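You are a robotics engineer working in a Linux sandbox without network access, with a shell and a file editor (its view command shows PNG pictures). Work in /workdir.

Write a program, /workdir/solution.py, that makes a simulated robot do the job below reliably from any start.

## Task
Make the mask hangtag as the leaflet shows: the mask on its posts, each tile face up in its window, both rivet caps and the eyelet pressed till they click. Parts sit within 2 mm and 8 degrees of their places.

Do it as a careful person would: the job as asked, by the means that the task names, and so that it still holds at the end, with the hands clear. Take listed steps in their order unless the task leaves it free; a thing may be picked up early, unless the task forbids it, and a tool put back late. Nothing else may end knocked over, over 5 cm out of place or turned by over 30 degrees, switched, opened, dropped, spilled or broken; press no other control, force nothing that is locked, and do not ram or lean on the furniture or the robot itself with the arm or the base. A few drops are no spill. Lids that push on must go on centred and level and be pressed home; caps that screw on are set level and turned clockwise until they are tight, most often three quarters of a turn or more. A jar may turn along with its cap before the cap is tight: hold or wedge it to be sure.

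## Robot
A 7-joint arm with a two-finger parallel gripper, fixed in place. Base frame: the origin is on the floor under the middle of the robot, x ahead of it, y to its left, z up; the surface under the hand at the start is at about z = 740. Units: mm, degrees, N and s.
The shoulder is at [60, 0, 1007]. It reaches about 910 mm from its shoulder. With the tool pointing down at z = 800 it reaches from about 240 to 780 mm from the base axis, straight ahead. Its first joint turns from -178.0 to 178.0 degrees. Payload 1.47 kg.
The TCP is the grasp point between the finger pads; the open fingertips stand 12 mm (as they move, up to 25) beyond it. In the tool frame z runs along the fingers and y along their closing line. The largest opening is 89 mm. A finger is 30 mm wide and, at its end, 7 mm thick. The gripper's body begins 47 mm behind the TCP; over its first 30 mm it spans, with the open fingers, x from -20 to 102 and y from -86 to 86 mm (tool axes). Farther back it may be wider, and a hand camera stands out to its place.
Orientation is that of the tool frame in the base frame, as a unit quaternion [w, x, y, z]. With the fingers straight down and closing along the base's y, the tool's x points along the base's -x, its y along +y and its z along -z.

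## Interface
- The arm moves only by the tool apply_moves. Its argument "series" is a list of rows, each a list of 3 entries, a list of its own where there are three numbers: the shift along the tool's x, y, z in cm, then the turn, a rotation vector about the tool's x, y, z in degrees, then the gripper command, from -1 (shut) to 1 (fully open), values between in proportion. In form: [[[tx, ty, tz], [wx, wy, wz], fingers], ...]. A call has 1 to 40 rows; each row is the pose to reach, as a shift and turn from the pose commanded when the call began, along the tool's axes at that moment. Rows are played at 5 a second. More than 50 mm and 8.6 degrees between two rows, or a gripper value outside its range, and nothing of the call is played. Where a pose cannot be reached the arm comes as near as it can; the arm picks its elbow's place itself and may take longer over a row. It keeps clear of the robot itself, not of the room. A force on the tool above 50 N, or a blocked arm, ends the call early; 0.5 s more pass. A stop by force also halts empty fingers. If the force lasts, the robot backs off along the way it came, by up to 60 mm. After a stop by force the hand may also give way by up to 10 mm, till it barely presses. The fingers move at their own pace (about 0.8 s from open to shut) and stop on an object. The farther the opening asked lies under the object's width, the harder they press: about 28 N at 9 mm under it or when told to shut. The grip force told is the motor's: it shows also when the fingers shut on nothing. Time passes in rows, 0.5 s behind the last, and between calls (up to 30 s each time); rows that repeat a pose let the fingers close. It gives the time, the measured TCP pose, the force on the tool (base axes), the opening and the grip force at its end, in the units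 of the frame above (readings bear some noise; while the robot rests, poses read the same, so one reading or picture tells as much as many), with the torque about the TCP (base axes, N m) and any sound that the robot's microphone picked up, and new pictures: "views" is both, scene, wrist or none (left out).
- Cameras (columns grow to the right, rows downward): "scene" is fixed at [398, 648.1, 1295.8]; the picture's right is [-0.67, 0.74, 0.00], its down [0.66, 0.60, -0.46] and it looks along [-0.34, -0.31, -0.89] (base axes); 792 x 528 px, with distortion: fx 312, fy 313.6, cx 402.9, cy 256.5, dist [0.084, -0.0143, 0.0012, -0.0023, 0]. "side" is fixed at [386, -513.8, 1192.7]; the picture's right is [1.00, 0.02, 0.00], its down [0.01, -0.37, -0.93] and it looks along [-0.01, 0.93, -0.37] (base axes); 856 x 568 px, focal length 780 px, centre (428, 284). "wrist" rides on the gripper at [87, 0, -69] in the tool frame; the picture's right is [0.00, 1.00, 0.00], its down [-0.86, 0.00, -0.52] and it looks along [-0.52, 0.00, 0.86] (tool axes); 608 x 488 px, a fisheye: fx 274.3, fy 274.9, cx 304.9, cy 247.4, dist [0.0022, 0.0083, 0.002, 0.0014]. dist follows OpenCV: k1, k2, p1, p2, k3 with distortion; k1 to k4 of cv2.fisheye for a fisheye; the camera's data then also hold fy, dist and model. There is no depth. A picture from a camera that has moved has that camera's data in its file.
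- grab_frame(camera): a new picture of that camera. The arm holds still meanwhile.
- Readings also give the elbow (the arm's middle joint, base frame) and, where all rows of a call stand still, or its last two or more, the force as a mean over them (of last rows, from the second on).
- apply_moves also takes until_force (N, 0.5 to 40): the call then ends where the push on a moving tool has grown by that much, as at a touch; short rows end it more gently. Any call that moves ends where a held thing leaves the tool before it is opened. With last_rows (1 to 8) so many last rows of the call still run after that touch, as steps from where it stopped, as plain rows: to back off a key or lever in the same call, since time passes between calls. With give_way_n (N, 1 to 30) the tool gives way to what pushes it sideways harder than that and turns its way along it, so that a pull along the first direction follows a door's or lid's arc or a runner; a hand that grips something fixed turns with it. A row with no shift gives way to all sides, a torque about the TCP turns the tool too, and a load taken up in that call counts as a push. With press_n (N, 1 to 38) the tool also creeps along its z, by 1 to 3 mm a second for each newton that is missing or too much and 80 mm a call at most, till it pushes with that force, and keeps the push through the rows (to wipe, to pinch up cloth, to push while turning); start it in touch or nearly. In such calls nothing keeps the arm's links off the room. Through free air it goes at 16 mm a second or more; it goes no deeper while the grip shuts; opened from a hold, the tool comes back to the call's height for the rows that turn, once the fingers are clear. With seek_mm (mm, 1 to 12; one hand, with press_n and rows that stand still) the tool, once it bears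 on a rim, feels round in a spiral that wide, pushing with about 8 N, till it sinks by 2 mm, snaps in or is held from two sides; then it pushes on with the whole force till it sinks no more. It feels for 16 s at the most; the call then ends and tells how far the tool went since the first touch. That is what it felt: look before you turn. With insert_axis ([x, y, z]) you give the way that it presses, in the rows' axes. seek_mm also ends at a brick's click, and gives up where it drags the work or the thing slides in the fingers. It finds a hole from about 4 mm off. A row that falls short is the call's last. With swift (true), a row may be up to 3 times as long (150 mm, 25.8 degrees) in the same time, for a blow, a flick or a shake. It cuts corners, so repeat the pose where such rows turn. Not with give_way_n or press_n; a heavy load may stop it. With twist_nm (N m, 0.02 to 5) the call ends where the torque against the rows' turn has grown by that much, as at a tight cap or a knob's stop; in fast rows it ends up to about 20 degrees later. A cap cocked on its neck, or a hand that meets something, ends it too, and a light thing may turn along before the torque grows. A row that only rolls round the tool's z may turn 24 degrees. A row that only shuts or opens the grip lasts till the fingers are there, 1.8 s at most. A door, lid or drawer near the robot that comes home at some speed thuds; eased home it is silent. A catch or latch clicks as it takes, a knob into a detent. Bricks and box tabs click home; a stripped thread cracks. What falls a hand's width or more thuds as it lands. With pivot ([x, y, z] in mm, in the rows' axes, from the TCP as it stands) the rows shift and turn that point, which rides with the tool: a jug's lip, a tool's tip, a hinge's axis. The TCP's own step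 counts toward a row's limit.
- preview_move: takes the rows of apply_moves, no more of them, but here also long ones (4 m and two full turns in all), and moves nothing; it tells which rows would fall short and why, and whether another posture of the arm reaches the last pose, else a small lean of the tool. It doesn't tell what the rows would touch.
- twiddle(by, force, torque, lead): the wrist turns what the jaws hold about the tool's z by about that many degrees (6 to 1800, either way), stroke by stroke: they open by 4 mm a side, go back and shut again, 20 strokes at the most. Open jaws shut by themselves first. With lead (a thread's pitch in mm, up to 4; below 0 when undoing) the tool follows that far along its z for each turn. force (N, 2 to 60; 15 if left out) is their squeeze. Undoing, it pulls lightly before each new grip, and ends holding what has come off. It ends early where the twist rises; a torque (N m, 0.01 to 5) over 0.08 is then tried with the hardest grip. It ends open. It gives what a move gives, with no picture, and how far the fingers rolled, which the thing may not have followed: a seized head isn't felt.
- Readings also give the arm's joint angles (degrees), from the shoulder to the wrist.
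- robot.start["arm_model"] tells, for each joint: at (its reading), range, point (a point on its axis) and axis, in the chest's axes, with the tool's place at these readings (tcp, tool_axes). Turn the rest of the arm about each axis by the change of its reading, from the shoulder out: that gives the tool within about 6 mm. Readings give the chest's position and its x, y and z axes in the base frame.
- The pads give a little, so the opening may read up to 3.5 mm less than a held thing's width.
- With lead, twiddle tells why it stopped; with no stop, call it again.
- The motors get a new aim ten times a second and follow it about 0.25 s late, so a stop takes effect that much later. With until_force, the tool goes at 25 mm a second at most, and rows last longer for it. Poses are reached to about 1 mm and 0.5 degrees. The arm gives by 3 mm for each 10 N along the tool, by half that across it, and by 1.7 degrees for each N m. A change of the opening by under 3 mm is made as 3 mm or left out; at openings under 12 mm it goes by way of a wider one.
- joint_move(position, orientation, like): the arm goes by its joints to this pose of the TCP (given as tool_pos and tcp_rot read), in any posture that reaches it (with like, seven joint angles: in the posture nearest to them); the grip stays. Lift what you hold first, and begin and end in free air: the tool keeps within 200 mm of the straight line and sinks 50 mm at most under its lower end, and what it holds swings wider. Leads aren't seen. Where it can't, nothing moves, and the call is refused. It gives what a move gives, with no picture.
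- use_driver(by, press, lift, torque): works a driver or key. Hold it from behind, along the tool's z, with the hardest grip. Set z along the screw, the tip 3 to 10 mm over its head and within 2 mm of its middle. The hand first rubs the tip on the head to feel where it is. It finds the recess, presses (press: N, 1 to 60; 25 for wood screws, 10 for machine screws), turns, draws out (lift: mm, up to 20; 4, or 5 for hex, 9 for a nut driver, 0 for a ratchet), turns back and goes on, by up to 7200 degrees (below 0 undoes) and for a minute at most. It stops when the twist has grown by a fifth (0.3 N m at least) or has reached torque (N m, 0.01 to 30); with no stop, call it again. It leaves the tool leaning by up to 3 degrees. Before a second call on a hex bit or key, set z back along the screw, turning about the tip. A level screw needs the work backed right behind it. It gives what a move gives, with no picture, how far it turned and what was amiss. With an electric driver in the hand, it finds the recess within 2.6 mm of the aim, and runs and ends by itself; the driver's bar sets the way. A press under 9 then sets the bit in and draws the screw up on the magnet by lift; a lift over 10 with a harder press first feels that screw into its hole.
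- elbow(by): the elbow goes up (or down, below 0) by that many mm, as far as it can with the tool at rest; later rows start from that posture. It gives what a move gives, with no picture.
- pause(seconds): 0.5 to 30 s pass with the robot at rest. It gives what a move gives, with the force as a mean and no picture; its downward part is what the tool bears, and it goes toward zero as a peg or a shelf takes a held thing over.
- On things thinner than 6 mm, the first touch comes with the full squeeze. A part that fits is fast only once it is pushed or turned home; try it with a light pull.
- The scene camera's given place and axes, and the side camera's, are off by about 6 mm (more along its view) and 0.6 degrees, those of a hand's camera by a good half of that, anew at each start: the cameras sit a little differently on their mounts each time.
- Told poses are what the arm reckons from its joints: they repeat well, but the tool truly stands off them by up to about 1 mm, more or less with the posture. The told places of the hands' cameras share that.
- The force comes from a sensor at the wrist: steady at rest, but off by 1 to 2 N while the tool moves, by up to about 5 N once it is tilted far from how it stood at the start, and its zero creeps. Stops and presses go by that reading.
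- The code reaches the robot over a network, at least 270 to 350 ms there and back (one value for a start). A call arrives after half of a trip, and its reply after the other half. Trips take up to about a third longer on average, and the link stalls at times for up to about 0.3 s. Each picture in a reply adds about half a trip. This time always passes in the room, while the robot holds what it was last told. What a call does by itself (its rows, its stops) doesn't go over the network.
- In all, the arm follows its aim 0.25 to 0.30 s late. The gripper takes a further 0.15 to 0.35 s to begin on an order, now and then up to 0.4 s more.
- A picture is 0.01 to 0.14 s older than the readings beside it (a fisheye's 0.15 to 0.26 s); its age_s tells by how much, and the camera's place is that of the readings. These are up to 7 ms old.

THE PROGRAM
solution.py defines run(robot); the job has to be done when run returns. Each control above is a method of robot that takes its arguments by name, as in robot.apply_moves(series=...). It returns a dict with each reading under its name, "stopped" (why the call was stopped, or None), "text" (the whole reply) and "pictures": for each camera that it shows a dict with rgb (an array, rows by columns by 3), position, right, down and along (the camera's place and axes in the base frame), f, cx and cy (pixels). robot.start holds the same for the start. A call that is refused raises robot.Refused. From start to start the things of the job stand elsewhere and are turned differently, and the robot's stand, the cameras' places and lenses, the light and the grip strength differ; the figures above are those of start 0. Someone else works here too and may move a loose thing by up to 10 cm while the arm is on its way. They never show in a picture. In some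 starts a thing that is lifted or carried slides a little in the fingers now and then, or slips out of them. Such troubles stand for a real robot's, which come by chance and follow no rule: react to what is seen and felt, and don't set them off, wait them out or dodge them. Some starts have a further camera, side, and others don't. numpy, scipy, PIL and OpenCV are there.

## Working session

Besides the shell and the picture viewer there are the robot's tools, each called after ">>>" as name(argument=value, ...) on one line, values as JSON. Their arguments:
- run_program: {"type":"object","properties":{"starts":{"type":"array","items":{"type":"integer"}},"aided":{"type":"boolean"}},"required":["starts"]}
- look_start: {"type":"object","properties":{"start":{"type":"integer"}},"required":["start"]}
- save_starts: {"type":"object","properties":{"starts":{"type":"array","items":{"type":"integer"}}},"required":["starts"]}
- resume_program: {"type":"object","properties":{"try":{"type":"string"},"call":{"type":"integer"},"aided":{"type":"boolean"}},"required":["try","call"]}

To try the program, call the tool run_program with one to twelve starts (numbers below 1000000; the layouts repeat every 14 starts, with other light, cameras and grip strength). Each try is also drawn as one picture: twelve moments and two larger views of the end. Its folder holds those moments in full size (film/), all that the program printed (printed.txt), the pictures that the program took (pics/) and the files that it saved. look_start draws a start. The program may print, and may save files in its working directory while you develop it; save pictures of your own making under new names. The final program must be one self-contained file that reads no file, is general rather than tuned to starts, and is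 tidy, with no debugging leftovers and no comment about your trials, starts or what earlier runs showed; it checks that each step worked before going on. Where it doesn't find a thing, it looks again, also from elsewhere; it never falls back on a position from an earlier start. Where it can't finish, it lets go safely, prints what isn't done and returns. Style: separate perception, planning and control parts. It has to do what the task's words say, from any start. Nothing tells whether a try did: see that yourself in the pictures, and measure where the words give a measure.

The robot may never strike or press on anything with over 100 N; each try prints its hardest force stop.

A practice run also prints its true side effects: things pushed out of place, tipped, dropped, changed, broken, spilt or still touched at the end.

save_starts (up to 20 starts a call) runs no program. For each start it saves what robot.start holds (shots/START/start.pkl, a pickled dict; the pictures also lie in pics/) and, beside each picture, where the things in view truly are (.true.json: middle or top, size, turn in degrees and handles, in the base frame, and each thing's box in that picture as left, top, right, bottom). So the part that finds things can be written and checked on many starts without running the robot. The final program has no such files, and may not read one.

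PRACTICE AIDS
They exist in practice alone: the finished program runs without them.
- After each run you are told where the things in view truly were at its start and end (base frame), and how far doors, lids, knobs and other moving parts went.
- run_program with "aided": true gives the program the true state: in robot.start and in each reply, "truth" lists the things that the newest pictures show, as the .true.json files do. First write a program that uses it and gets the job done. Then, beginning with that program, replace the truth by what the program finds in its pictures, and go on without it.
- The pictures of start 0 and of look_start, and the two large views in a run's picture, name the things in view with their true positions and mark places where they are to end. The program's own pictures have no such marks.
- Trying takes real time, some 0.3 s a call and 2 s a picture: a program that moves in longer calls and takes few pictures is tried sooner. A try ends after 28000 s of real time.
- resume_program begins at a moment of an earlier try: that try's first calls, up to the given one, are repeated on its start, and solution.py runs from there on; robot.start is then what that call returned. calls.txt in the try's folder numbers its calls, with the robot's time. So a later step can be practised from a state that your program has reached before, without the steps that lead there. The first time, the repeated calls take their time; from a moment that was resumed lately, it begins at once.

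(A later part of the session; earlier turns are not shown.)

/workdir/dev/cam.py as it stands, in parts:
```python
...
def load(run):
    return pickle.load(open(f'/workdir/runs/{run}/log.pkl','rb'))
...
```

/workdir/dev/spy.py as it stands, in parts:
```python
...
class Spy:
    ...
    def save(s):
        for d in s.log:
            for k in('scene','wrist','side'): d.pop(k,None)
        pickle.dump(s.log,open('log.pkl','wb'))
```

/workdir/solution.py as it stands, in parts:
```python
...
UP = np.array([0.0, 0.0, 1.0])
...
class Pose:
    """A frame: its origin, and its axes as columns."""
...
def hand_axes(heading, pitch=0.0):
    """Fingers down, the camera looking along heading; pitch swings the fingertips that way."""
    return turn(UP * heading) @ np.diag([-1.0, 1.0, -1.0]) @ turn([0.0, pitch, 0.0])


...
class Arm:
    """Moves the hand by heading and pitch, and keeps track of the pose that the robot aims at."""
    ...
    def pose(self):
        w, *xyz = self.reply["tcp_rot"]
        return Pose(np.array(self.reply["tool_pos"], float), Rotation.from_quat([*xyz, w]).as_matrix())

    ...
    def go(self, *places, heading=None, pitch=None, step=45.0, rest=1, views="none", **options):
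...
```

```bash
cd /workdir; cat src/2_perception.py
```

```text
# =============================================================================
# Perception
# =============================================================================

class View:
    """A picture of the fisheye wrist camera, placed in the base frame."""

    def __init__(self, picture, tool, opening, mount_error):
        self.picture, self.tool, self.opening = picture, tool, opening
        self.rgb = np.asarray(picture["rgb"], np.float32)
        self.grey = cv2.cvtColor(self.rgb, cv2.COLOR_RGB2GRAY)
        left, _, right = np.linalg.svd(np.array([picture[key] for key in ("right", "down", "along")], float).T)
        self.told = Pose(np.array(picture["position"], float), left @ right)
        self.camera = self.told @ mount_error
        self.focal = np.array([picture["f"], picture.get("fy", picture["f"])], float)
        self.centre = np.array([picture["cx"], picture["cy"]], float)
        self.bend = np.r_[1.0, np.asarray(picture["dist"], float)]
        self.clear = np.zeros(self.grey.shape, np.uint8)
        cv2.circle(self.clear, tuple(int(v) for v in self.centre), int(1.09 * self.focal[0]), 1, -1)
        self.clear[:4], self.clear[-4:] = 0, 0
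        self._hide_hand()

    def _hide_hand(self):
        tip, inner = tip_reach(self.opening), self.opening / 2
        for side in (-1, 1):
            for half, near, far, low, high in ((16.5, -1.5, 10, tip + 1.5, tip - 48), (20, 2, 24, tip - 26, -60),
                                               (20, 10, 60, tip - 42, -60)):
                self.hide(self.tool.place([(x, side * (inner + y), z) for x in (-half, half)
                                           for y in (near, far) for z in (low, high)]))
        self.clear[int(self.centre[1] + 0.65 * self.focal[1]):] = 0

    def hide(self, corners):
        """Mark what lies behind the convex body with these corners as unseen."""
        cv2.fillConvexPoly(self.clear, cv2.convexHull(self.project(corners).round().astype(np.int32)), 0)

    def sees(self, pixels):
        return self.sample(self.clear, pixels[None], cv2.INTER_NEAREST)[0] > 0

    def project(self, points, camera=None):
        local = (camera or self.camera).local(points)
        aside = np.hypot(local[..., 0], local[..., 1]) + 1e-9
        angle = np.arctan2(aside, local[..., 2])
        scale = angle * np.polynomial.polynomial.polyval(angle ** 2, self.bend) / aside
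        return self.centre + self.focal * local[..., :2] * scale[..., None]

    def along_sight(self, point, z):
        """Where the line of sight through a point meets the height z."""
        sight = point - self.camera.pos
        return self.camera.pos + sight * (z - self.camera.pos[2]) / sight[2]

    def blur_at(self, point):
        """The size of a pixel there, in mm."""
        return float(np.linalg.norm(point - self.camera.pos)) / self.focal[0]

    @staticmethod
    def sample(image, pixels, method=cv2.INTER_CUBIC):
        return cv2.remap(image, pixels.astype(np.float32), None, method)

    def plan_view(self, image, frame, half, step):
        """The image laid onto a square round a frame's origin (columns x, rows y), and where it is clear."""
        ticks = np.arange(-half, half + 1) * step
        x, y = np.meshgrid(ticks, ticks)
        pixels = self.project(frame.place(np.dstack([x, y, 0 * x])))
        return self.sample(image, pixels, cv2.INTER_LINEAR), self.sample(self.clear, pixels, cv2.INTER_NEAREST) > 0


@dataclass(frozen=True, eq=False)
class Trace:
    """Points of a model, each with the pixel where its edge or line is seen and the normal there."""
    view: View
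    points: np.ndarray
    pixels: np.ndarray
    normals: np.ndarray
    sought: int

    def misses(self, pose, camera=None):
        return ((self.view.project(pose.place(self.points), camera) - self.pixels) * self.normals).sum(axis=1)


def trace_across(view, image, points, pixels, normals, kinds, reach):
    """Seek edges and lines within reach (pixels) across where they are expected."""
    step, margin = 0.25, 12
    offsets = np.arange(-round(reach / step) - margin, round(reach / step) + margin + 1) * step
    beside = normals[:, None, ::-1] * [1, -1]
    across = pixels[:, None] + offsets[None, :, None] * normals[:, None]
    profile = sum(view.sample(image, across + shift * beside) for shift in (-0.7, 0.0, 0.7)) / 3
    slope = gaussian_filter1d(profile, 0.6 / step, axis=1, order=1) / step
    dip = gaussian_filter1d(profile, 0.8 / step, axis=1, order=2, truncate=6) / step ** 2
    response = np.choose(kinds[:, None], (slope, dip, -dip))
    best = response[:, margin:-margin].argmax(axis=1) + margin
    before, peak, after = (response[np.arange(len(best)), best + k] for k in (-1, 0, 1))
    found = offsets[best] + step * np.clip((after - before) / (2 * (2 * peak - before - after) + 1e-9), -1, 1)
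    visible = view.sees(pixels)
    good = visible & (peak > 1.5) & (peak > before) & (peak > after)
    return Trace(view, points[good], (pixels + found[:, None] * normals)[good], normals[good], int(visible.sum()))


def trace_marks(view, marks, pose, reach):
    pixels = view.project(pose.place(marks.points))
    along = unit(view.project(pose.place(marks.points + 0.2 * marks.tangents)) - pixels)
    return trace_across(view, view.grey, marks.points, pixels, along[:, ::-1] * [-1, 1], marks.kinds, reach)


def trace_silhouette(view, rings, pose, reach):
    """Trace the outline of a brass or copper part by its colour."""
    points = np.vstack([lift(ellipse(2 * radius, 2 * radius, 48), z) for radius, z in rings])
    pixels = view.project(pose.place(points))
    rim = cv2.convexHull(pixels.astype(np.float32), returnPoints=False)[:, 0]
    points, pixels = points[rim], pixels[rim]
    ahead, behind = np.roll(pixels, -1, axis=0) - pixels, pixels - np.roll(pixels, 1, axis=0)
    normals = unit(ahead + behind)[:, ::-1] * [1, -1]
    normals *= np.sign((normals * (pixels - pixels.mean(axis=0))).sum())
    around = view.sample(view.rgb, (pixels + 5 * normals)[None])[0]
    ground = np.clip(np.median(around[:, 0] / np.maximum(around[:, 2], 1)), 1.0, 2.2)
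    pallor = ground * view.rgb[..., 2] - view.rgb[..., 0]
    return trace_across(view, pallor, points, pixels, normals, np.full(len(points), EDGE), reach)


def trace_part(view, part, pose, reach):
    if part.rings:
        return trace_silhouette(view, part.rings, pose, reach)
    return trace_marks(view, FACE_MARKS[part], pose, reach)


def settle(misses, start, spread, scatter, mean=0.0):
    """Robust least squares for numbers that lie within about spread of mean."""
    values, probe = np.array(start, float), 1e-3
    for _ in range(5):
        miss = misses(values)
        slopes = np.array([misses(values + probe * axis) - miss for axis in np.eye(len(values))]).T / probe
        weighted = slopes.T / (scatter ** 2 + miss ** 2)
        values -= np.linalg.solve(weighted @ slopes + np.diag(spread ** -2.0),
                                  weighted @ miss + (values - mean) * spread ** -2.0)
    return values


@dataclass(frozen=True, eq=False)
class Fit:
    """A measured pose, the number of model points that agree with it and their share of those in sight."""
    pose: Pose
    count: int
    share: float


def fit_pose(tracer, guess, spread, reaches=(3.0, 2.0, 1.5)):
    """Refine a pose. tracer(pose, reach) gives traces; spread is how far the guess may be off."""
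    change = np.zeros(6)
    for reach in reaches:
        traces = tracer(guess.nudged(change), reach)
        change = settle(lambda values: np.concatenate([trace.misses(guess.nudged(values)) for trace in traces]),
                        change, np.array(spread, float), 0.25 * reach)
    pose = guess.nudged(change)
    count = sum(int((np.abs(trace.misses(pose)) < 0.5).sum()) for trace in traces)
    return Fit(pose, count, count / max(1, sum(trace.sought for trace in traces)))


def draw(shapes, half_size, step, blur, ground):
    """A template in plan view, from (shade, curve, line width or 0 to fill)."""
    fine = 4
    half = np.ceil(np.asarray(half_size) / step).astype(int)
    canvas = np.full(tuple((2 * half[::-1] + 1) * fine), ground, np.float32)
    for shade, curve, width in shapes:
        corners = [(((curve / step + half + 0.5) * fine - 0.5) * 16).round().astype(np.int32)]
        if width:
            cv2.polylines(canvas, corners, False, shade, max(1, round(width / step * fine)), shift=4)
        else:
            cv2.fillPoly(canvas, corners, shade, shift=4)
    small = cv2.resize(canvas, tuple(int(v) for v in 2 * half + 1), interpolation=cv2.INTER_AREA)
    return cv2.GaussianBlur(small, (0, 0), max(0.4, blur / step))


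def match(view, image, template, step, centre, radius, yaws):
    """The best fit of a level template within radius of centre: its score and its pose."""
    corner = np.array(template.shape[::-1]) // 2
    slack = math.ceil(radius / step)
    half = int(np.linalg.norm(corner + slack)) + 1
    plan, clear = view.plan_view(image, Pose.flat(centre), half, step)
    if clear.mean() < 0.3:
        return 0.0, Pose.flat(centre)
    plan[~clear] = plan[clear].mean()
    best = (-1.0, None)
    for yaw in yaws:
        axes = turn(UP * yaw)[:2, :2]
        turned = cv2.warpAffine(plan, np.c_[axes, half - axes @ (corner + slack)],
                                tuple(int(v) for v in 2 * (corner + slack) + 1),
                                flags=cv2.INTER_LINEAR | cv2.WARP_INVERSE_MAP)
        _, score, _, spot = cv2.minMaxLoc(cv2.matchTemplate(turned, template, cv2.TM_CCOEFF_NORMED))
        if score > best[0]:
            best = (score, Pose.flat(centre + np.r_[axes @ (np.array(spot) - slack) * step, 0], yaw))
    return best


def peaks(score, apart, floor, most):
    """The highest local maxima of a plan, as (column, row)."""
    top = (score >= cv2.dilate(score, np.ones((apart, apart), np.uint8))) & (score > floor)
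    rows, columns = np.nonzero(top)
    return np.c_[columns, rows][np.argsort(-score[rows, columns])[:most]]


def spot_tag(view, z):
    """Roughly where the tag lies in a picture taken from afar, or None."""
    step, half = 5.0, 140
    below = np.r_[view.camera.pos[:2], z]
    plan, clear = view.plan_view(np.log(cv2.blur(view.rgb, (3, 3)) + 8), Pose.flat(below), half, step)
    blueness = plan[..., 2] - plan[..., 0]
    blueness = np.where(clear, blueness - np.median(blueness[clear]), 0).astype(np.float32)
    shapes = ([(0.0, JIG_OUTLINE, 0), (1.0, TAG_OUTLINE, 0)] + [(0.0, shape, 0) for shape in TAG_CUTOUTS]
              + [(0.55, np.array([(-55, 35), (0, 65), (0, 105), (-40, 105), (-55, 90)]), 0)])
    template = draw(shapes, (83, 133), 2.5, 2.5, 0.6)
    blue = np.sqrt(view.rgb[..., 2])
    spots = peaks(cv2.GaussianBlur(np.maximum(blueness, 0), (0, 0), 8), 21, 0.05, 5)
    found = [match(view, blue, template, 2.5, below + np.r_[(spot - half) * step, 0], 60, range(0, 360, 4))
             for spot in spots]
    score, pose = max(found, key=lambda pair: pair[0], default=(0.0, None))
    return pose if score > 0.5 else None


def measure_tag(view, guess, rough=False):
    """The tag's pose as this picture shows it, or None."""
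    if rough:
        shapes = [(0.0, shape, 0) for shape in TAG_CUTOUTS + TAG_DIAMONDS] + [(0.0, s, 1.8) for s in TAG_STROKES]
        _, guess = match(view, view.grey, draw(shapes, (54, 104), 1.0, 0.8, 1.0), 1.0, guess.pos, 25,
                         guess.yaw + np.arange(-8, 9))
    fit = fit_pose(lambda pose, reach: [trace_marks(view, TAG_MARKS, pose, reach)], guess,
                   (3, 3, 5, 0.5, 0.5, 2) if rough else (2, 2, 1, 0.15, 0.15, 0.5),
                   (6, 4, 2.5, 1.5) if rough else (4, 2.5, 1.5))
    return fit.pose if fit.count > 100 and fit.share > 0.55 else None


def calibrate(views, seen):
    """The camera's error of mounting and the tag's level pose, from the tag as seen at several headings.

    The tag's height is left as the camera sees it: only a touch can tell it from the camera's own.
    """
    traces = [trace_marks(view, TAG_MARKS, pose, 1.5) for view, pose in zip(views, seen)]
    start = Pose.flat(np.mean([pose.pos for pose in seen], axis=0), seen[0].yaw)
    unmoved = Pose.flat((0, 0, 0))

    def unpack(values):
        return unmoved.nudged(values[:6]), start.nudged(np.r_[values[6:9], 0, 0, values[9]])

    def misses(values):
        mount, tag = unpack(values)
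        return np.concatenate([trace.misses(tag, (trace.view.told @ mount).nudged(slip))
                               for trace, slip in zip(traces, values[10:].reshape(-1, 6))])

    spread = np.r_[[4] * 3, [0.5] * 3, [20] * 4, [0.4, 0.4, 0.4, 0.04, 0.04, 0.06] * len(views)]
    values = np.zeros(len(spread))
    for scatter in (4.0, 0.5):
        values = settle(misses, values, spread, scatter)
    return unpack(values)


def warmth(view, point):
    """An image in which brass and copper stand out from the ground round a point."""
    ring = view.project(point + lift(ellipse(50, 50)))
    colours = view.sample(view.rgb, ring[None], cv2.INTER_LINEAR)[0][view.sees(ring)]
    ground = np.median(colours[:, 0] / np.maximum(colours[:, 2], 1)) if len(colours) else 1.3
    excess = view.rgb[..., 0] - np.clip(ground, 1.0, 2.2) * view.rgb[..., 2]
    return np.clip(excess / (view.rgb[..., 0] + 20), 0, 0.3).astype(np.float32)


def match_part(view, part, guess, radius, swing=180.0):
    """The best level fit of a part's look within radius and swing of a guess: its score and its pose."""
    step = 0.7 if part is MASK else 0.4
    blur = 0.7 * view.blur_at(guess.pos)
    if part.rings:
        rise = np.mean([z for _, z in part.rings[:2]])
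        middle = guess.pos + UP * rise
        points = guess.pos + np.vstack([lift(ellipse(2 * size, 2 * size), z) for size, z in part.rings])
        shadow = np.array([view.along_sight(point, middle[2]) - middle for point in points], np.float32)[:, :2]
        template = draw([(1.0, cv2.convexHull(shadow.copy())[:, 0], 0)], [part.radius + 6] * 2, step, blur, 0.0)
        score, pose = match(view, warmth(view, middle), template, step, middle, radius, [0.0])
    else:
        rise = part.height
        if part is MASK:
            shapes = [(0.0, part.outline, 0)] + [(1.0, line, 1.3) for _, line in part.lines]
            template = draw(shapes, (20, 36), step, blur, 0.4)
        else:
            shapes = [(0.0, line, 1.1) for _, line in part.lines] + [(0.0, part.outline * 0.14, 0)]
            template = draw(shapes, np.abs(part.outline).max(axis=0) * 0.88, step, blur, 1.0)
        template -= cv2.GaussianBlur(template, (0, 0), 1.5 / step)
        detail = np.log(view.grey + 8)
        detail -= cv2.GaussianBlur(detail, (0, 0), max(1.2, 1.5 / view.blur_at(guess.pos)))
        swing = min(swing, part.period / 2)
        yaws = guess.yaw + np.linspace(-swing, swing, int(swing / (1.5 if part is MASK else 3)) + 1)
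        score, pose = match(view, np.clip(detail, -0.4, 0.4), template, step, guess.pos + UP * rise, radius, yaws)
    return score, pose.shifted(-UP * rise)


def fit_part(views, part, guess, shift=2.0, rise=0.5, tilt=0.3):
    """Refine a part's pose in one or more pictures; the numbers tell how far the guess may be off."""
    spread = (shift, shift, rise, tilt, tilt, 5.0 if part.period else 0.01)
    return fit_pose(lambda pose, reach: [trace_part(view, part, pose, reach) for view in views], guess, spread,
                    (3.0, 2.0, 1.5) if part.rings else (2.0, 1.5, 1.5))
```

```bash
cd /workdir; cat src/3_planning.py src/4_control.py dev/lib.py dev/spy.py dev/e4.py
```

```text
SHOULDER = np.array([60.0, 0.0, 1007.0])

def bearing_of(point):
    return math.degrees(math.atan2(point[1] - SHOULDER[1], point[0] - SHOULDER[0]))

# =============================================================================
# Control
# =============================================================================

class Arm:
    """Moves the hand by heading and pitch, and keeps track of the pose that the robot aims at."""

    def __init__(self, robot):
        self.robot, self.reply = robot, robot.start
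        self.mount_error = Pose.flat((0, 0, 0))
        self.opening = FULL_OPENING
        self.aim = self.pose
        bearing = bearing_of(self.aim.pos)
        near = bearing - 180 - self.reply["joint angles"][6]
        heading = math.degrees(math.atan2(-self.aim.axes[0, 1], self.aim.axes[1, 1]))
        self.heading, self.pitch = near + wrap(heading - near), 0.0

    @property
    def pose(self):
        w, *xyz = self.reply["tcp_rot"]
        return Pose(np.array(self.reply["tool_pos"], float), Rotation.from_quat([*xyz, w]).as_matrix())

    @property
    def width(self):
        return float(self.reply["width"])

    @property
    def push(self):
        """The upward force on the tool."""
        return float(self.reply.get("mean force", self.reply["wrist_force"])[2])

    def view(self):
        if "wrist" not in self.reply["pictures"]:
            self.play([], rest=1, views="wrist")
        return View(self.reply["pictures"]["wrist"], self.pose, self.width, self.mount_error)

    def leg(self, start, end, step):
        """Evenly spaced (position, heading, pitch) after start, up to end."""
        count = max(1, math.ceil(max(np.linalg.norm(end[0] - start[0]) / step,
                                     math.hypot(end[1] - start[1], end[2] - start[2]) / 8.0)))
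        return [tuple(a + (b - a) * k / count for a, b in zip(start, end)) for k in range(1, count + 1)]

    def play(self, stops, rest=1, views="none", **options):
        """Play one call through these (position, heading, pitch); tell why it stopped early, if it did."""
        start = self.aim
        stops = stops + [stops[-1] if stops else (start.pos, self.heading, self.pitch)] * rest
        grip = 2 * self.opening / FULL_OPENING - 1
        rows = [[(start.local(pos) / 10).tolist(), turn_vector(start.axes.T @ hand_axes(heading, pitch)).tolist(), grip]
                for pos, heading, pitch in stops]
        self.reply = self.robot.apply_moves(series=rows, views=views, **options)
        pos, self.heading, self.pitch = stops[-1]
        self.aim = Pose(np.array(pos, float), hand_axes(self.heading, self.pitch))
        if self.reply["stopped"]:
            way = unit(self.aim.pos - start.pos)
            self.aim = Pose(start.pos + way * (way @ (self.pose.pos - start.pos)), self.aim.axes)
        return self.reply["stopped"]

    def go(self, *places, heading=None, pitch=None, step=45.0, rest=1, views="none", **options):
        stops = [(self.aim.pos, self.heading, self.pitch)]
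        for place in places:
            stops += self.leg(stops[-1], (np.array(place, float), self.heading if heading is None else heading,
                                          self.pitch if pitch is None else pitch), step)
        stops = stops[1:]
        while len(stops) > 36 or abs(stops[-1][1] - self.heading) > 165:
            self.play(stops[:20], rest=0, **options)
            stops = stops[20:]
        return self.play(stops, rest, views, **options)

    def set_fingers(self, opening, rest=5, views="none"):
        self.opening = opening
        self.play([], rest, views)
import glob,pickle,sys,time
exec(''.join(open(f).read() for f in sorted(glob.glob('/workdir/src/[123]_*.py'))))
from truths import layout,tagof
from cam import save,grid,load
np.set_printoptions(precision=2,suppress=True,linewidth=200)
I=Pose.flat((0,0,0))
def mkview(l,mount=I):
    q=l['tcp_rot']; return View(l['pictures']['wrist'],Pose(np.array(l['tool_pos'],float),Rotation.from_quat([*q[1:],q[0]]).as_matrix()),l['width'],mount)
def overlay(v,traces,pose,centre,half=40,f=5,gain=1.3):
    u,w=v.project(centre).astype(int); M=np.array([[f,0,(half-u+.5)*f-.5],[0,f,(half-w+.5)*f-.5]],float)
    im=cv2.warpAffine(np.clip(v.rgb*gain,0,255),M,(2*half*f,2*half*f),flags=cv2.INTER_CUBIC).clip(0,255).astype(np.uint8)
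    for t in traces:
        for P,c in ((t.pixels,(0,255,0)),(v.project(pose.place(t.points)),(0,0,255))):
            for q in P@M[:,:2].T+M[:,2]: cv2.circle(im,(int(round(q[0])),int(round(q[1]))),1,c,-1)
    return im

import pickle
np.set_printoptions(precision=2,suppress=True,linewidth=200)
class Spy:
    def __init__(s,robot): s.r=robot; s.start=robot.start; s.Refused=robot.Refused; s.log=[dict(robot.start,call='start',kw={})]; s.tag=''
    def __getattr__(s,name):
        f=getattr(s.r,name)
        def call(**kw):
            rep=f(**kw); d={k:v for k,v in rep.items() if k not in('scene','wrist','side')}; d.update(call=name,kw=kw,tag=s.tag); s.log.append(d); return rep
        return call
    def save(s):
        for d in s.log:
            for k in('scene','wrist','side'): d.pop(k,None)
        pickle.dump(s.log,open('log.pkl','wb'))
def run(robot):
    spy=Spy(robot)
    try: work(spy)
    finally: spy.save()
def hd(pos,yaw):
    b=bearing_of(pos); return b-180+wrap(yaw-b+180)
def work(robot):
    a=Arm(robot); T=robot.start['truth']
    def say(t):
        r=a.reply; print(len(robot.log)-1,t,a.pose.pos,'err',a.pose.pos-a.aim.pos,'F',np.array(r.get('mean force',r['wrist_force'])),r['width'],[l for l in r['text'].split('\n') if not any(l.startswith(k) for k in('time_s','tool_pos','tcp_rot','wrist_','mean force','width','gripper_f','joint','elbow','chest','stopped in row'))] or '')
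    tag=spot_tag(a.view(),754); V=[];S=[]
    a.go([*(tag.pos[:2]-40),900])
    for rel in(-50,-115,-180):
        h=bearing_of(tag.pos)+rel; a.go(tag.pos+direction(h)*30+UP*90,heading=h,rest=2,views='wrist'); V.append(a.view()); S.append(measure_tag(V[-1],tag,True))
    m,tag=calibrate(V,S)
    a.set_fingers(20); a.go(tag.place([0,30,32])); a.go(tag.place([0,30,15]),step=1,rest=0,until_force=2); say('touch tag')
    z=a.pose.pos[2]-tip_reach(20); print('tag z',z,'seen',tag.pos[2])
    a.mount_error=Pose(m.pos+V[0].told.axes.T@[0,0,z-tag.pos[2]],m.axes); tag=Pose.flat([*tag.pos[:2],z],tag.yaw); print(a.mount_error.pos,turn_vector(m.axes))
    table=z-14
    a.go(a.aim.pos+UP*50)
    caps=[t for t in T if t['name']=='rivet cap']; g=lambda n:[t for t in T if t['name']==n][0]
    jobs=[(MASK,g('chipboard mask'),MASK_PLACE,0,(0,-6),90,51,-1.5,14),(CAP,caps[0],POSTS[0],4,(0,0),90,12,2,0),(CAP,caps[1],POSTS[1],4,(0,0),90,12,2,0),
      (ROUND,g('round tile'),WINDOWS[ROUND],-3,(0,0),90,21,5.5,0),(OVAL,g('oval tile'),WINDOWS[OVAL],-3,(0,0),0,17,5.5,0),(SQUARE,g('square tile'),WINDOWS[SQUARE],-3,(0,0),90,19,5.5,0),
      (TRIANGLE,g('triangular tile'),WINDOWS[TRIANGLE],-3,(0,2.44),0,21.7,5.5,0),(ARCH,g('arched tile'),WINDOWS[ARCH],-3,(0,-2),90,24,5.5,0),(OBLONG,g('oblong tile'),WINDOWS[OBLONG],-3,(0,0),90,26,5.5,0),
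      (EYELET,g('eyelet'),EYELET_HOLE,-5.5,(0,0),0,20,5.8,0)]
    for part,t,seat,sz,gp,gy,w,tipz,base in jobs:
        robot.tag=part.name; print('=====',part.name)
        gy=-gy
        P=Pose.flat([*t['centre'][:2],table+base],t['yaw'] if part.period else bearing_of(t['centre'])-90-gy)
        h=hd(P.pos,P.yaw+gy); a.opening=w+14
        a.go([*P.pos[:2],830],heading=h); a.go(P.pos+UP*70,rest=2,views='wrist'); v=a.view()
        sc,q=match_part(v,part,P,10,20); 
        if not part.period: q=Pose(q.pos,P.axes)
        f=fit_part([v],part,q); P=Pose.flat(f.pose.pos,f.pose.yaw); print('seen',round(sc,2),P.pos,round(P.yaw,1),f.count,round(f.share,2),'free',fit_part([v],part,P,2,5,5).pose.pos)
        h=hd(P.pos,P.yaw+gy); G=P.place([*gp,tipz+tip_reach(w)])
        a.go(G+UP*15,G,heading=h,step=10,rest=2,views='wrist'); v2=a.view(); f=fit_part([v,v2],part,P,2,5,3); print('2 views',f.pose.pos,round(f.pose.yaw,1),round(f.pose.tilt,1),f.count,round(f.share,2)); say('down')
        a.set_fingers(0); say('shut'); held=a.pose.inverse()@f.pose; held=Pose(np.array([held.pos[0],(Pose(G,hand_axes(h)).inverse()@P).pos[1],held.pos[2]]),held.axes)
        goal=Pose.flat([*seat,sz]); first={MASK:11,CAP:11}.get(part,0)
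        want=tag@Pose.flat([*seat,first+4]); tool=want@held.inverse(); h=hd(want.pos,tag.yaw+gy)
        a.go(a.aim.pos+UP*45); a.go([*tool.pos[:2],a.aim.pos[2]+5],heading=h); a.go(tool.pos+UP*8,rest=2,views='wrist'); v=a.view()
        guess=a.pose@held; v.hide(guess.place(part.hull)); seen=measure_tag(v,tag); v=a.view()
        sc,q=match_part(v,part,guess,5,10)
        f=fit_part([v],part,guess); ff=fit_part([v],part,guess,2,5,5)
        print('tag',seen.pos,round(seen.yaw,2),'held',round(sc,2),f.pose.pos-guess.pos,round(wrap(f.pose.yaw-guess.yaw),2),f.count,round(f.share,2),'free',ff.pose.pos-guess.pos,round(ff.pose.tilt,1))
        held=a.pose.inverse()@f.pose; rel=seen.inverse()@f.pose
        h=a.heading-(rel.yaw if part.period else 0)
        off=hand_axes(h)@held.pos; W=lambda dz: seen.place([*seat,dz])-off
        corr=np.zeros(3)
        for k in range(3):
            p=W(first+1.5)+corr; a.go(p+[1.5,1.5,3],p,heading=h,step=1.5,rest=1); e=W(first+1.5)-a.pose.pos; print('  fine err',e); corr+=e
        dz=first+1.5; f0=a.push
        while dz>sz-9:
            dz-=1.5 if dz-sz>3 or dz<sz-1 else 1.; a.go(W(dz)+corr,step=.7,rest=2); 
            print('  dz %.1f part z %.2f F %.1f'%(dz,(a.pose.pos+off-seen.pos)[2],a.push-f0),(a.pose.pos-W(0))[:2],[l for l in a.reply['text'].split('\n') if 'sound' in l or 'click' in l or 'heard' in l])
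            if a.push-f0>(25 if part.rings else 6): break
        a.view()
        a.set_fingers(w+6,rest=3); say('open'); a.go(a.pose.pos+UP*40,rest=2,views='wrist'); v=a.view(); seen=measure_tag(v,tag)
        f=fit_part([v],part,seen@goal,1,3,3); r=seen.inverse()@f.pose; print('placed',r.pos-[*seat,0],round(r.yaw,1),round(r.tilt,1),f.count,round(f.share,2))
        a.go(a.aim.pos+UP*15)
```

View /workdir/v/leaf.png

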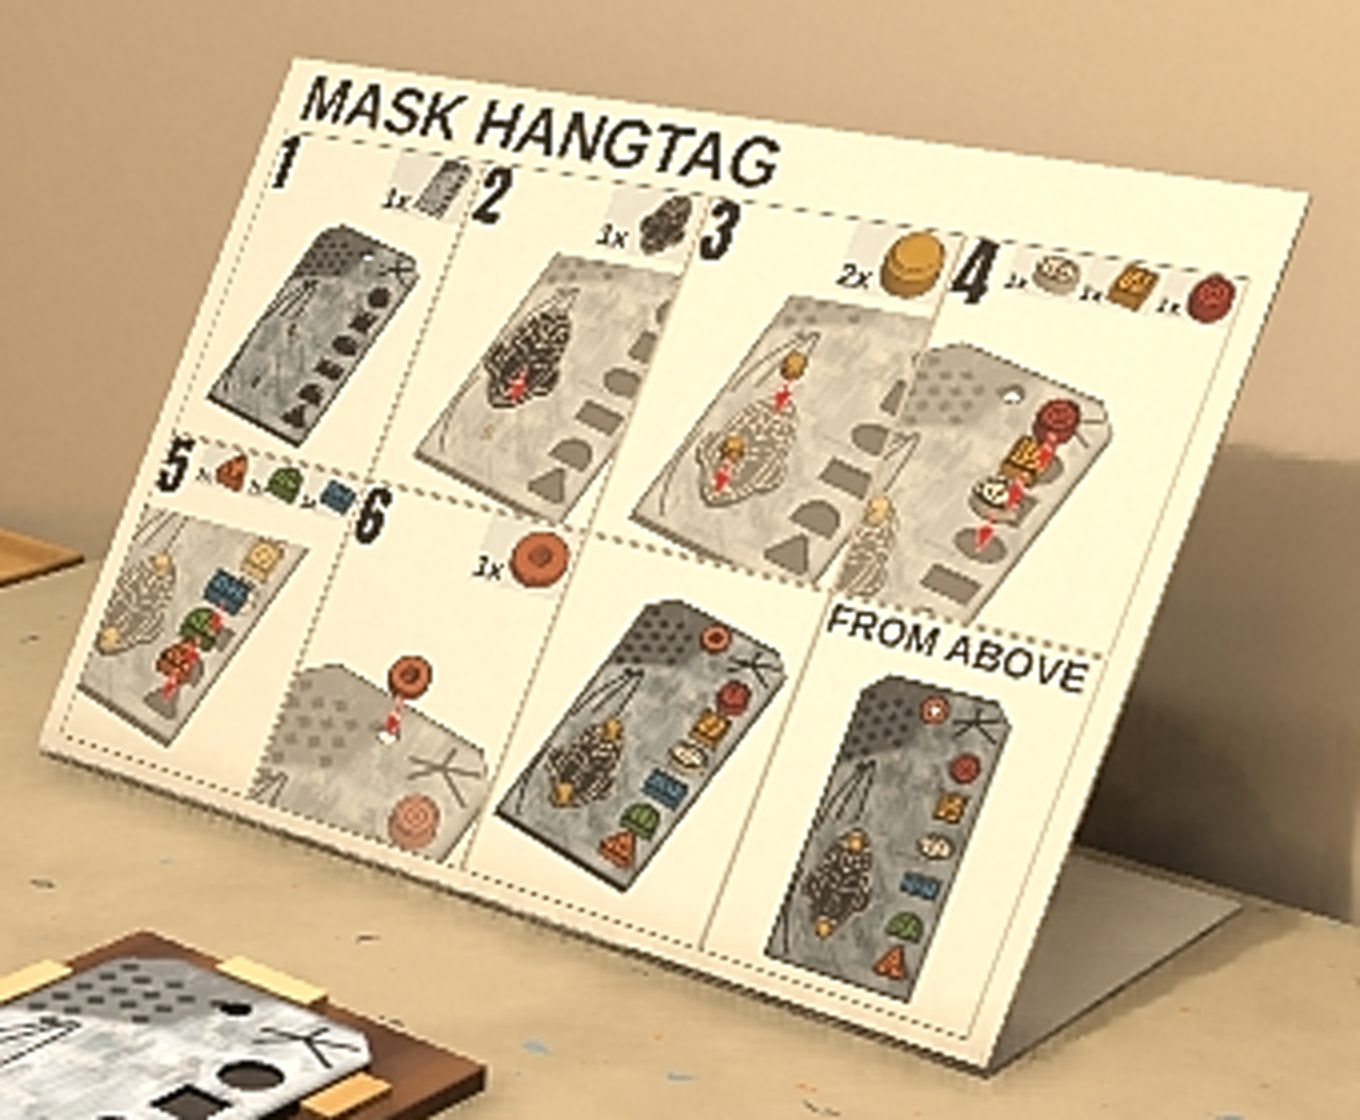

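View /workdir/start0/pics/000_wrist.png

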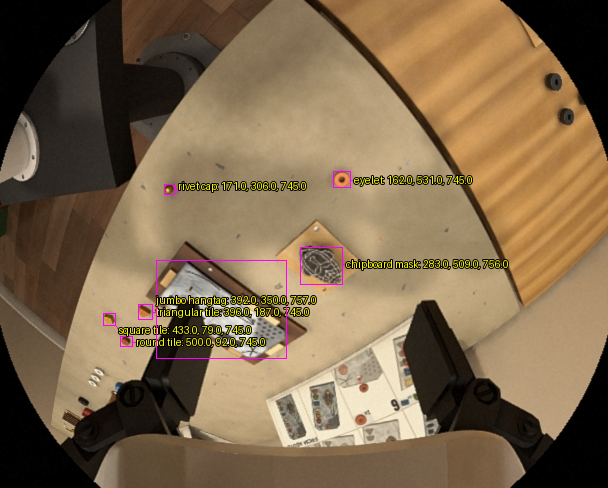

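```bash
cd /workdir; cat dev/cam.py | head -60; cat dev/truths.py; python3 -c "
import pickle
d=pickle.load(open('shots/0/start.pkl','rb'))
print(d.keys()); print(d['text']); print(d['arm_model'])"
```

```text
import numpy as np, cv2, pickle, json, math, sys
from scipy.spatial.transform import Rotation as Rot
class Cam:
    def __init__(s,p):
        s.rgb=p.get('rgb'); s.c=np.array(p['position'],float)
        R=np.array([p['right'],p['down'],p['along']],float).T
        u,_,vt=np.linalg.svd(R); s.R=u@vt
        s.fx=p['f']; s.fy=p.get('fy',p['f']); s.cx=p['cx']; s.cy=p['cy']; s.k=np.array(p['dist'],float)
    def proj(s,P):
        q=(np.asarray(P,float)-s.c)@s.R
        r=np.hypot(q[...,0],q[...,1])+1e-12; th=np.arctan2(r,q[...,2]); t2=th*th
        d=th*(1+t2*(s.k[0]+t2*(s.k[1]+t2*(s.k[2]+t2*s.k[3]))))/r
        return np.stack([s.cx+s.fx*q[...,0]*d,s.cy+s.fy*q[...,1]*d],-1)
    def ray(s,uv):
        uv=np.asarray(uv,float); x=(uv[...,0]-s.cx)/s.fx; y=(uv[...,1]-s.cy)/s.fy
        d=np.hypot(x,y)+1e-12; th=d.copy()
        for _ in range(8):
            t2=th*th; th=d/(1+t2*(s.k[0]+t2*(s.k[1]+t2*(s.k[2]+t2*s.k[3]))))
        v=np.stack([np.sin(th)*x/d,np.sin(th)*y/d,np.cos(th)],-1)
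        return v@s.R.T
    def hit(s,uv,z):
        v=s.ray(uv); return s.c+v*((z-s.c[2])/v[...,2])[...,None]
    def ortho(s,c,yaw,w,h,res,z,interp=cv2.INTER_CUBIC):
        a=math.radians(yaw); ex=np.array([math.cos(a),math.sin(a),0]); ey=np.array([-ex[1],ex[0],0])
        X,Y=np.meshgrid((np.arange(int(w/res))-(int(w/res)-1)/2)*res,-(np.arange(int(h/res))-(int(h/res)-1)/2)*res)
        P=np.array([c[0],c[1],z])+X[...,None]*ex+Y[...,None]*ey
        uv=s.proj(P).astype(np.float32)
        return cv2.remap(s.rgb,uv[...,0],uv[...,1],interp)
def load(run):
    return pickle.load(open(f'/workdir/runs/{run}/log.pkl','rb'))
def save(name,im): cv2.imwrite('/workdir/v/'+name,im[...,::-1] if im.ndim==3 else im)
def grid(ims,n):
    h=max(i.shape[0] for i in ims); w=max(i.shape[1] for i in ims)
    out=np.zeros((h*((len(ims)+n-1)//n),w*n,3),np.uint8)
    for k,i in enumerate(ims):
        if i.ndim==2: i=np.dstack([i]*3)
        out[k//n*h:k//n*h+i.shape[0],k%n*w:k%n*w+i.shape[1]]=i
    return out
import json,glob,numpy as np,math
def layout(s):
    T={}
    for k in range(s%14,20,14):
        for f in glob.glob(f'/workdir/shots/{k}/pics/*.true.json'):
            for t in json.load(open(f))['things']: T[(t['name'],tuple(t['centre']))]=t
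    L=list(T.values())
    if s%14==8: L.append(dict(name='jumbo hangtag',centre=[533.,421.,757.],yaw=-45.))
    return L
def tagof(s): return [t for t in layout(s) if t['name']=='jumbo hangtag'][0]
if __name__=='__main__':
    for s in range(14):
        g=tagof(s); a=math.radians(g['yaw']); R=np.array([[math.cos(a),math.sin(a)],[-math.sin(a),math.cos(a)]])
        print(s,' '.join(f"{t['name'][:3]}({','.join(str(int(v)) for v in R@(np.array(t['centre'][:2])-g['centre'][:2]))})r{int(math.hypot(t['centre'][0]-60,t['centre'][1]))}" for t in sorted(layout(s),key=lambda t:t['name']) if t['name']!='spacer'))
dict_keys(['stopped', 'text', 'time_s', 'tool_pos', 'tcp_rot', 'wrist_force', 'wrist_torque', 'width', 'gripper_force', 'joint angles', 'elbow', 'chest position', 'chest axes', 'pictures', 'arm_model'])
time_s: 0.0
tool_pos: [153.0, 486.6, 998.5]
tcp_rot: [0.001, -0.002, 1.0, 0.0]
wrist_force: [0.0, 0.0, 0.0]
wrist_torque: [0.0, 0.0, 0.0]
width: 88.8
gripper_force: 0.1
joint angles: [78.5, 3.8, 0.7, 107.2, -0.1, 69.0, -100.9]
elbow: [74.1, 70.1, 1296.0]
chest position: [0.0, 0.1, 1007.0]
chest axes: [[1.0, 0.0004, 0.0], [-0.0004, 1.0, 0.0], [0.0, 0.0, 1.0]]
{'at': [78.5, 3.78, 0.71, 107.23, -0.13, 68.97, -100.88], 'range': [[-175.0, 175.0], [-116.0, 118.0], [-175.0, 175.0], [-3.0, 181.0], [-175.0, 175.0], [-95.0, 178.0], [-175.0, 175.0]], 'point': [[60.0, 0.0, 0.0], [60.0, 0.0, 0.0], [63.9, 18.9, 292.4], [73.7, 70.4, 288.9], [138.7, 411.8, 238.4], [138.7, 411.8, 238.4], [153.0, 486.5, 141.5]], 'axis': [[0.0, 0.0, 1.0], [-0.9799, 0.1993, 0.0], [0.0132, 0.0647, 0.9978], [-0.9823, 0.1872, 0.0008], [0.1745, 0.9171, -0.3586], [-0.9825, 0.1864, -0.0013], [0.0013, 0.0001, -1.0]], 'slides': [False, False, False, False, False, False, False], 'tcp': [153.2, 486.5, -8.3], 'tool_axes':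 [[-1.0, -0.0023, -0.0013], [-0.0023, 1.0, 0.0001], [0.0013, 0.0001, -1.0]]}
```

```bash
cd /workdir; grep -n -E "=====|shut|fine|placed|^tag|open" runs/005_start0/printed.txt | cut -c1-170 | sed -n 1,100p; tail -5 runs/005_start0/calls.txt | cut -c1-200; python3 - <<'E'
import pickle
L=pickle.load(open('/workdir/runs/005_start0/log.pkl','rb'))
for i,l in enumerate(L):
    if l['pictures'] and i>0: print(i,l['tag'],[round(x) for x in l['tool_pos']],round(l['width']),[round(x) for x in l['joint angles']])
E
```

```text
2:tag z 755.4 seen 757.8971284814488
4:===== mask
8:12 shut [278.5 506.  776. ] err [ 0.06 -0.08  0.02] F [-0.26 -0.05  0.06] 50.8 
9:tag [392.46 351.03 755.43] -45.05 held 0.79 [ 0.14  0.26 -0.26] -0.14 353 0.98 free [ 0.13  0.26 -0.27] 0.6
10:  fine err [ 0.15 -0.13  0.04]
11:  fine err [0.35 0.97 0.14]
12:  fine err [-0.95 -0.33  0.34]
24:31 open [344.6 331.2 778. ] err [ 0.82 -0.37  2.93] F [ 0.02 -0.18  0.07] 56.8 
25:placed [ 0.05 -0.46  0.33] -0.1 0.1 377 0.99
26:===== rivet cap
30:37 shut [472.  259.3 767.1] err [ 0.4  -0.83 -0.87] F [ 0.12 -0.13  0.1 ] 12.4 
31:tag [392.5  351.33 755.4 ] -45.08 held 0.7 [0.08 0.24 0.33] 0.0 22 0.79 free [0.43 0.9  1.18] 4.3
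32:  fine err [-0.34  0.5   0.09]
33:  fine err [ 0.76  0.1  -0.11]
34:  fine err [-0.74  0.2   0.49]
48:58 open [369.6 356.5 785. ] err [ 1.18 -0.12  7.75] F [-0.09  0.02  0.23] 18.4 
49:placed [0.1  0.84 5.02] -0.0 2.7 37 0.71
50:===== rivet cap
54:64 shut [170.5 306.6 768.1] err [0.08 0.02 0.2 ] F [0.07 0.06 0.12] 12.4 
55:tag [392.13 351.5  754.95] -45.2 held 0.58 [ 0.13  0.83 -0.05] 0.0 24 0.83 free [0.56 1.41 0.45] 5.5
56:  fine err [ 0.31  0.57 -0.08]
57:  fine err [ 0.01  0.17 -0.08]
58:  fine err [-0.29 -0.03  0.32]
72:85 open [325.9 313.6 784.6] err [1.11 0.72 7.21] F [-0.14 -0.08  0.06] 18.4 
73:placed [-0.03  0.42  5.04] 0.0 1.2 32 0.62
74:===== round tile
78:91 shut [499.4  92.9 771.3] err [-0.61 -0.59 -0.36] F [-0.05  0.74 -0.23] 20.8 
79:tag [392.11 351.88 755.74] -45.4 held 0.78 [0.14 0.4  0.14] 0.0 61 0.95 free [0.59 0.91 0.69] 0.1
80:  fine err [0.59 0.03 0.04]
81:  fine err [-1.11  0.43  0.54]
82:  fine err [0.49 0.33 0.34]
88:104 open [457.2 366.7 786.6] err [ 0.36 -0.44  2.45] F [-0.39  0.22  0.08] 26.4 
89:placed [0.14 0.83 0.86] -0.0 7.8 26 0.41
90:===== oval tile
94:110 shut [538.6 230.5 771.3] err [-0.39 -0.85 -0.65] F [-0.12 -0.11 -0.56] 16.8 
95:tag [392.56 351.65 755.83] -45.31 held 0.8 [ 0.23  0.72 -0.4 ] 0.16 57 1.0 free [ 1.33 -0.55 -1.81] 2.3
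96:  fine err [-0.27  0.73 -0.11]
97:  fine err [0.33 0.03 0.09]
98:  fine err [-0.07 -0.27  0.09]
103:123 open [416.9 326.9 783.9] err [-0.33  0.69  2.45] F [ 0.12 -0.04 -0.11] 22.4 
104:placed [ 0.03  0.2  -3.47] -1.1 0.6 64 1.0
105:===== square tile
109:129 shut [433.1  79.8 770.9] err [-0.54 -0.79 -0.96] F [-0.04  0.07 -0.13] 19.2 
110:tag [392.86 351.22 755.71] -45.04 held 0.82 [1.21 1.47 1.03] -0.23 51 0.88 free [1.65 2.02 1.84] 1.3
111:  fine err [-0.25  0.11  0.36]
112:  fine err [0.45 0.41 0.06]
113:  fine err [-0.25 -0.39 -0.24]
121:144 open [437.5 345.5 782.9] err [ 0.01 -0.74  2.77] F [-0.04 -0.02  0.2 ] 24.8 
122:placed [-0.06  0.41 -2.82] 0.2 0.6 64 1.0
123:===== triangular tile
127:150 shut [395.5 186.5 771.3] err [-0.66 -0.4  -0.39] F [-0.01  0.1   0.53] 21.6 
128:tag [392.32 351.08 754.61] -44.96 held 0.8 [-0.02  1.22 -0.06] 0.2 59 1.0 free [ 0.39  1.01 -0.44] 1.2
129:  fine err [ 0.42  0.18 -0.48]
130:  fine err [-0.28 -0.32 -0.18]
131:  fine err [-0.38 -0.22 -0.28]
134:161 open [360.5 267.7 785.5] err [0.82 1.08 3.61] F [-0.13  0.08  0.06] 27.6 
135:placed [0.23 0.55 0.32] -1.3 6.8 59 0.98
136:===== arched tile
140:167 shut [591.8 131.8 770.5] err [-0.45 -0.74 -0.58] F [-0.18  0.19  0.18] 24.0 
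141:tag [392.29 351.26 754.45] -44.98 held 0.81 [-0.85 -0.1   0.12] 2.48 17 0.32 free [-0.03  0.99  1.44] 1.0
142:  fine err [-0.3  -0.59 -1.49]
143:  fine err [-0.4  -0.39 -1.19]
144:  fine err [-0.3  -0.09 -0.79]
148:178 open [375.5 284.7 783.8] err [-0.27  0.14  4.65] F [-0.12  0.33  0.66] 30.0 
149:placed [ 0.33  0.04 -3.49] -2.8 0.4 55 1.0
150:===== oblong tile
154:185 shut [479.9 213.4 770.8] err [-0.25 -0.24 -0.26] F [-0.12  0.33  0.76] 26.0 
155:tag [392.21 351.27 754.59] -44.98 held 0.77 [-0.92 -0.64 -0.85] -1.76 36 0.55 free [-1.68 -0.83 -1.61] 2.1
156:  fine err [-0.27 -0.29  0.37]
157:  fine err [0.53 0.41 0.17]
158:  fine err [-0.37 -0.39 -0.13]
163:198 open [398.7 308.8 786.1] err [0.49 1.39 3.01] F [0.15 0.16 0.37] 32.0 
164:placed [ 0.06  1.56 -2.92] 2.2 7.7 54 0.82
165:===== eyelet
169:204 shut [255.9 446.6 817.2] err [ 95.15 -85.51  45.77] F [ 0.25 -0.05  0.2 ] 0.0 
203 422.1 s apply_moves
204 424.8 s apply_moves
205 426.1 s apply_moves
206 428.9 s apply_moves
207 430.4 s apply_moves
2  [427, 343, 844] 89 [57, 16, -14, 119, 5, 45, -136]
3  [408, 318, 844] 89 [66, 11, -24, 126, 6, 44, -73]
4  [376, 324, 844] 89 [76, 8, -31, 130, 6, 43, -5]
10 mask [284, 509, 825] 65 [87, 28, -23, 106, 14, 48, 12]
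11 mask [278, 506, 776] 65 [86, 32, -21, 109, 16, 42, 11]
15 mask [344, 331, 799] 51 [80, 12, -30, 135, 11, 35, -3]
30 mask [345, 331, 778] 51 [78, 15, -28, 136, 14, 32, -6]
32 mask [344, 331, 818] 57 [80, 9, -30, 135, 8, 38, -1]
35 rivet cap [472, 258, 811] 26 [57, 18, -26, 124, 12, 40, -99]
36 rivet cap [472, 260, 768] 26 [55, 24, -23, 124, 16, 34, -101]
40 rivet cap [368, 354, 805] 12 [83, 18, -34, 128, 16, 38, -8]
57 rivet cap [369, 356, 785] 12 [81, 21, -32, 128, 19, 36, -10]
59 rivet cap [370, 356, 825] 18 [83, 15, -34, 127, 13, 41, -6]
62 rivet cap [171, 305, 811] 26 [96, -12, -27, 158, -10, 33, -83]
63 rivet cap [170, 307, 768] 26 [98, -1, -28, 158, -2, 23, -88]
67 rivet cap [326, 312, 805] 12 [83, 6, -33, 141, 6, 34, 0]
84 rivet cap [326, 313, 784] 12 [82, 10, -31, 141, 10, 30, -3]
86 rivet cap [326, 313, 824] 18 [82, 3, -32, 140, 3, 37, 2]
89 round tile [500, 91, 810] 35 [56, 15, -44, 132, 17, 39, -102]
90 round tile [499, 93, 771] 35 [51, 21, -38, 132, 24, 34, -107]
94 round tile [457, 365, 799] 21 [80, 33, -41, 110, 30, 47, -22]
103 round tile [457, 367, 787] 21 [78, 35, -39, 110, 30, 46, -23]
105 round tile [457, 366, 826] 26 [80, 30, -42, 110, 26, 50, -20]
108 oval tile [539, 230, 810] 30 [83, 49, -68, 110, 53, 61, 109]
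109 oval tile [539, 230, 771] 30 [80, 52, -63, 110, 57, 57, 108]
114 oval tile [416, 325, 795] 17 [69, 20, -27, 125, 15, 38, -103]
122 oval tile [417, 326, 784] 17 [70, 22, -28, 125, 17, 37, -103]
124 oval tile [417, 327, 823] 22 [72, 17, -30, 124, 12, 42, -100]
127 square tile [433, 78, 811] 34 [52, 0, -41, 147, 0, 34, -157]
128 square tile [433, 80, 771] 34 [56, 9, -42, 147, 14, 26, -167]
132 square tile [438, 346, 799] 19 [80, 28, -40, 117, 26, 43, -20]
143 square tile [438, 346, 783] 19 [78, 30, -37, 118, 27, 42, -22]
145 square tile [438, 345, 823] 25 [80, 24, -40, 117, 22, 46, -19]
148 triangular tile [396, 187, 811] 36 [108, 0, -79, 146, 1, 34, 96]
149 triangular tile [396, 186, 771] 36 [93, 15, -60, 146, 28, 29, 76]
154 triangular tile [359, 268, 796] 22 [148, -20, -108, 141, -32, 37, -69]
160 triangular tile [360, 268, 785] 22 [151, -22, -112, 141, -36, 36, -67]
162 triangular tile [360, 267, 826] 28 [136, -17, -94, 141, -27, 41, -73]
165 arched tile [592, 130, 811] 38 [145, -43, -122, 106, -44, 56, -109]
166 arched tile [592, 132, 770] 38 [147, -47, -126, 107, -49, 53, -107]
170 arched tile [377, 285, 798] 24 [161, -18, -120, 137, -27, 37, 16]
177 arched tile [376, 285, 784] 24 [159, -24, -118, 136, -36, 38, 27]
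179 arched tile [376, 284, 823] 30 [148, -19, -106, 136, -28, 42, 21]
183 oblong tile [481, 213, 811] 40 [163, -20, -136, 127, -21, 41, 176]
184 oblong tile [480, 213, 770] 40 [175, -23, -149, 128, -21, 35, 176]
189 oblong tile [397, 307, 797] 26 [152, -42, -107, 127, -54, 53, 35]
197 oblong tile [398, 308, 786] 26 [154, -43, -109, 127, -56, 52, 33]
199 oblong tile [398, 309, 826] 32 [149, -41, -102, 126, -50, 56, 30]
202 eyelet [255, 446, 825] 35 [175, -72, -89, 118, -74, 82, -10]
203 eyelet [256, 447, 817] 35 [175, -76, -89, 118, -77, 84, -9]
207 eyelet [278, 72, 892] 0 [91, -94, -56, 161, -59, 104, -14]
```

```bash
cd /workdir; cat > dev/e5.py <<'E'
def run(robot):
    spy=Spy(robot)
    try: work(spy)
    finally: spy.save()
def work(robot):
    a=Arm(robot); a.opening=0
    def say(t):
        r=a.reply; print(len(robot.log)-1,t,'t',r['time_s'],a.pose.pos,'yaw %.2f tilt %.2f'%(Pose(a.pose.pos,a.pose.axes@hand_axes(0).T).yaw,Pose(a.pose.pos,a.pose.axes@hand_axes(0).T).tilt),'F',np.array(r.get('mean force',r['wrist_force'])),r['width'],[round(x) for x in r['joint angles']],r['stopped'],[l for l in r['text'].split('\n') if not any(l.startswith(k) for k in('time_s','tool_pos','tcp_rot','wrist_','mean force','width','gripper_f','joint','elbow','chest','stopped in row'))] or '')
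    say('start'); p0=a.pose.pos.copy()
    a.go(p0+UP*30); 
    a.reply=robot.elbow(by=200); say('elbow'); print(a.reply['elbow'])
    a.go(p0,step=10); say('back')
    for off,n,mm in (((0,0),8,3),((1.0,0),8,3),((0,1.5),5,3),((-1.5,-1),3,2),((-.7,.7),8,1.5),((1.,1.),10,4)):
        a.go(p0+[*off,0],step=3); say('hover %s'%(off,))
        a.reply=robot.apply_moves(series=[[[0,0,0],[0,0,0],-1]]*2,press_n=n,seek_mm=mm,views='wrist'); say('seek'); print('   d',a.pose.pos-p0)
        a.aim=Pose(a.pose.pos,a.aim.axes)
        a.go(a.aim.pos+UP*8,step=3); say('up'); a.aim=Pose(a.pose.pos,a.aim.axes)
E
cat src/[1234]_*.py dev/spy.py dev/e5.py > solution.py
```

```text
(no output)
```

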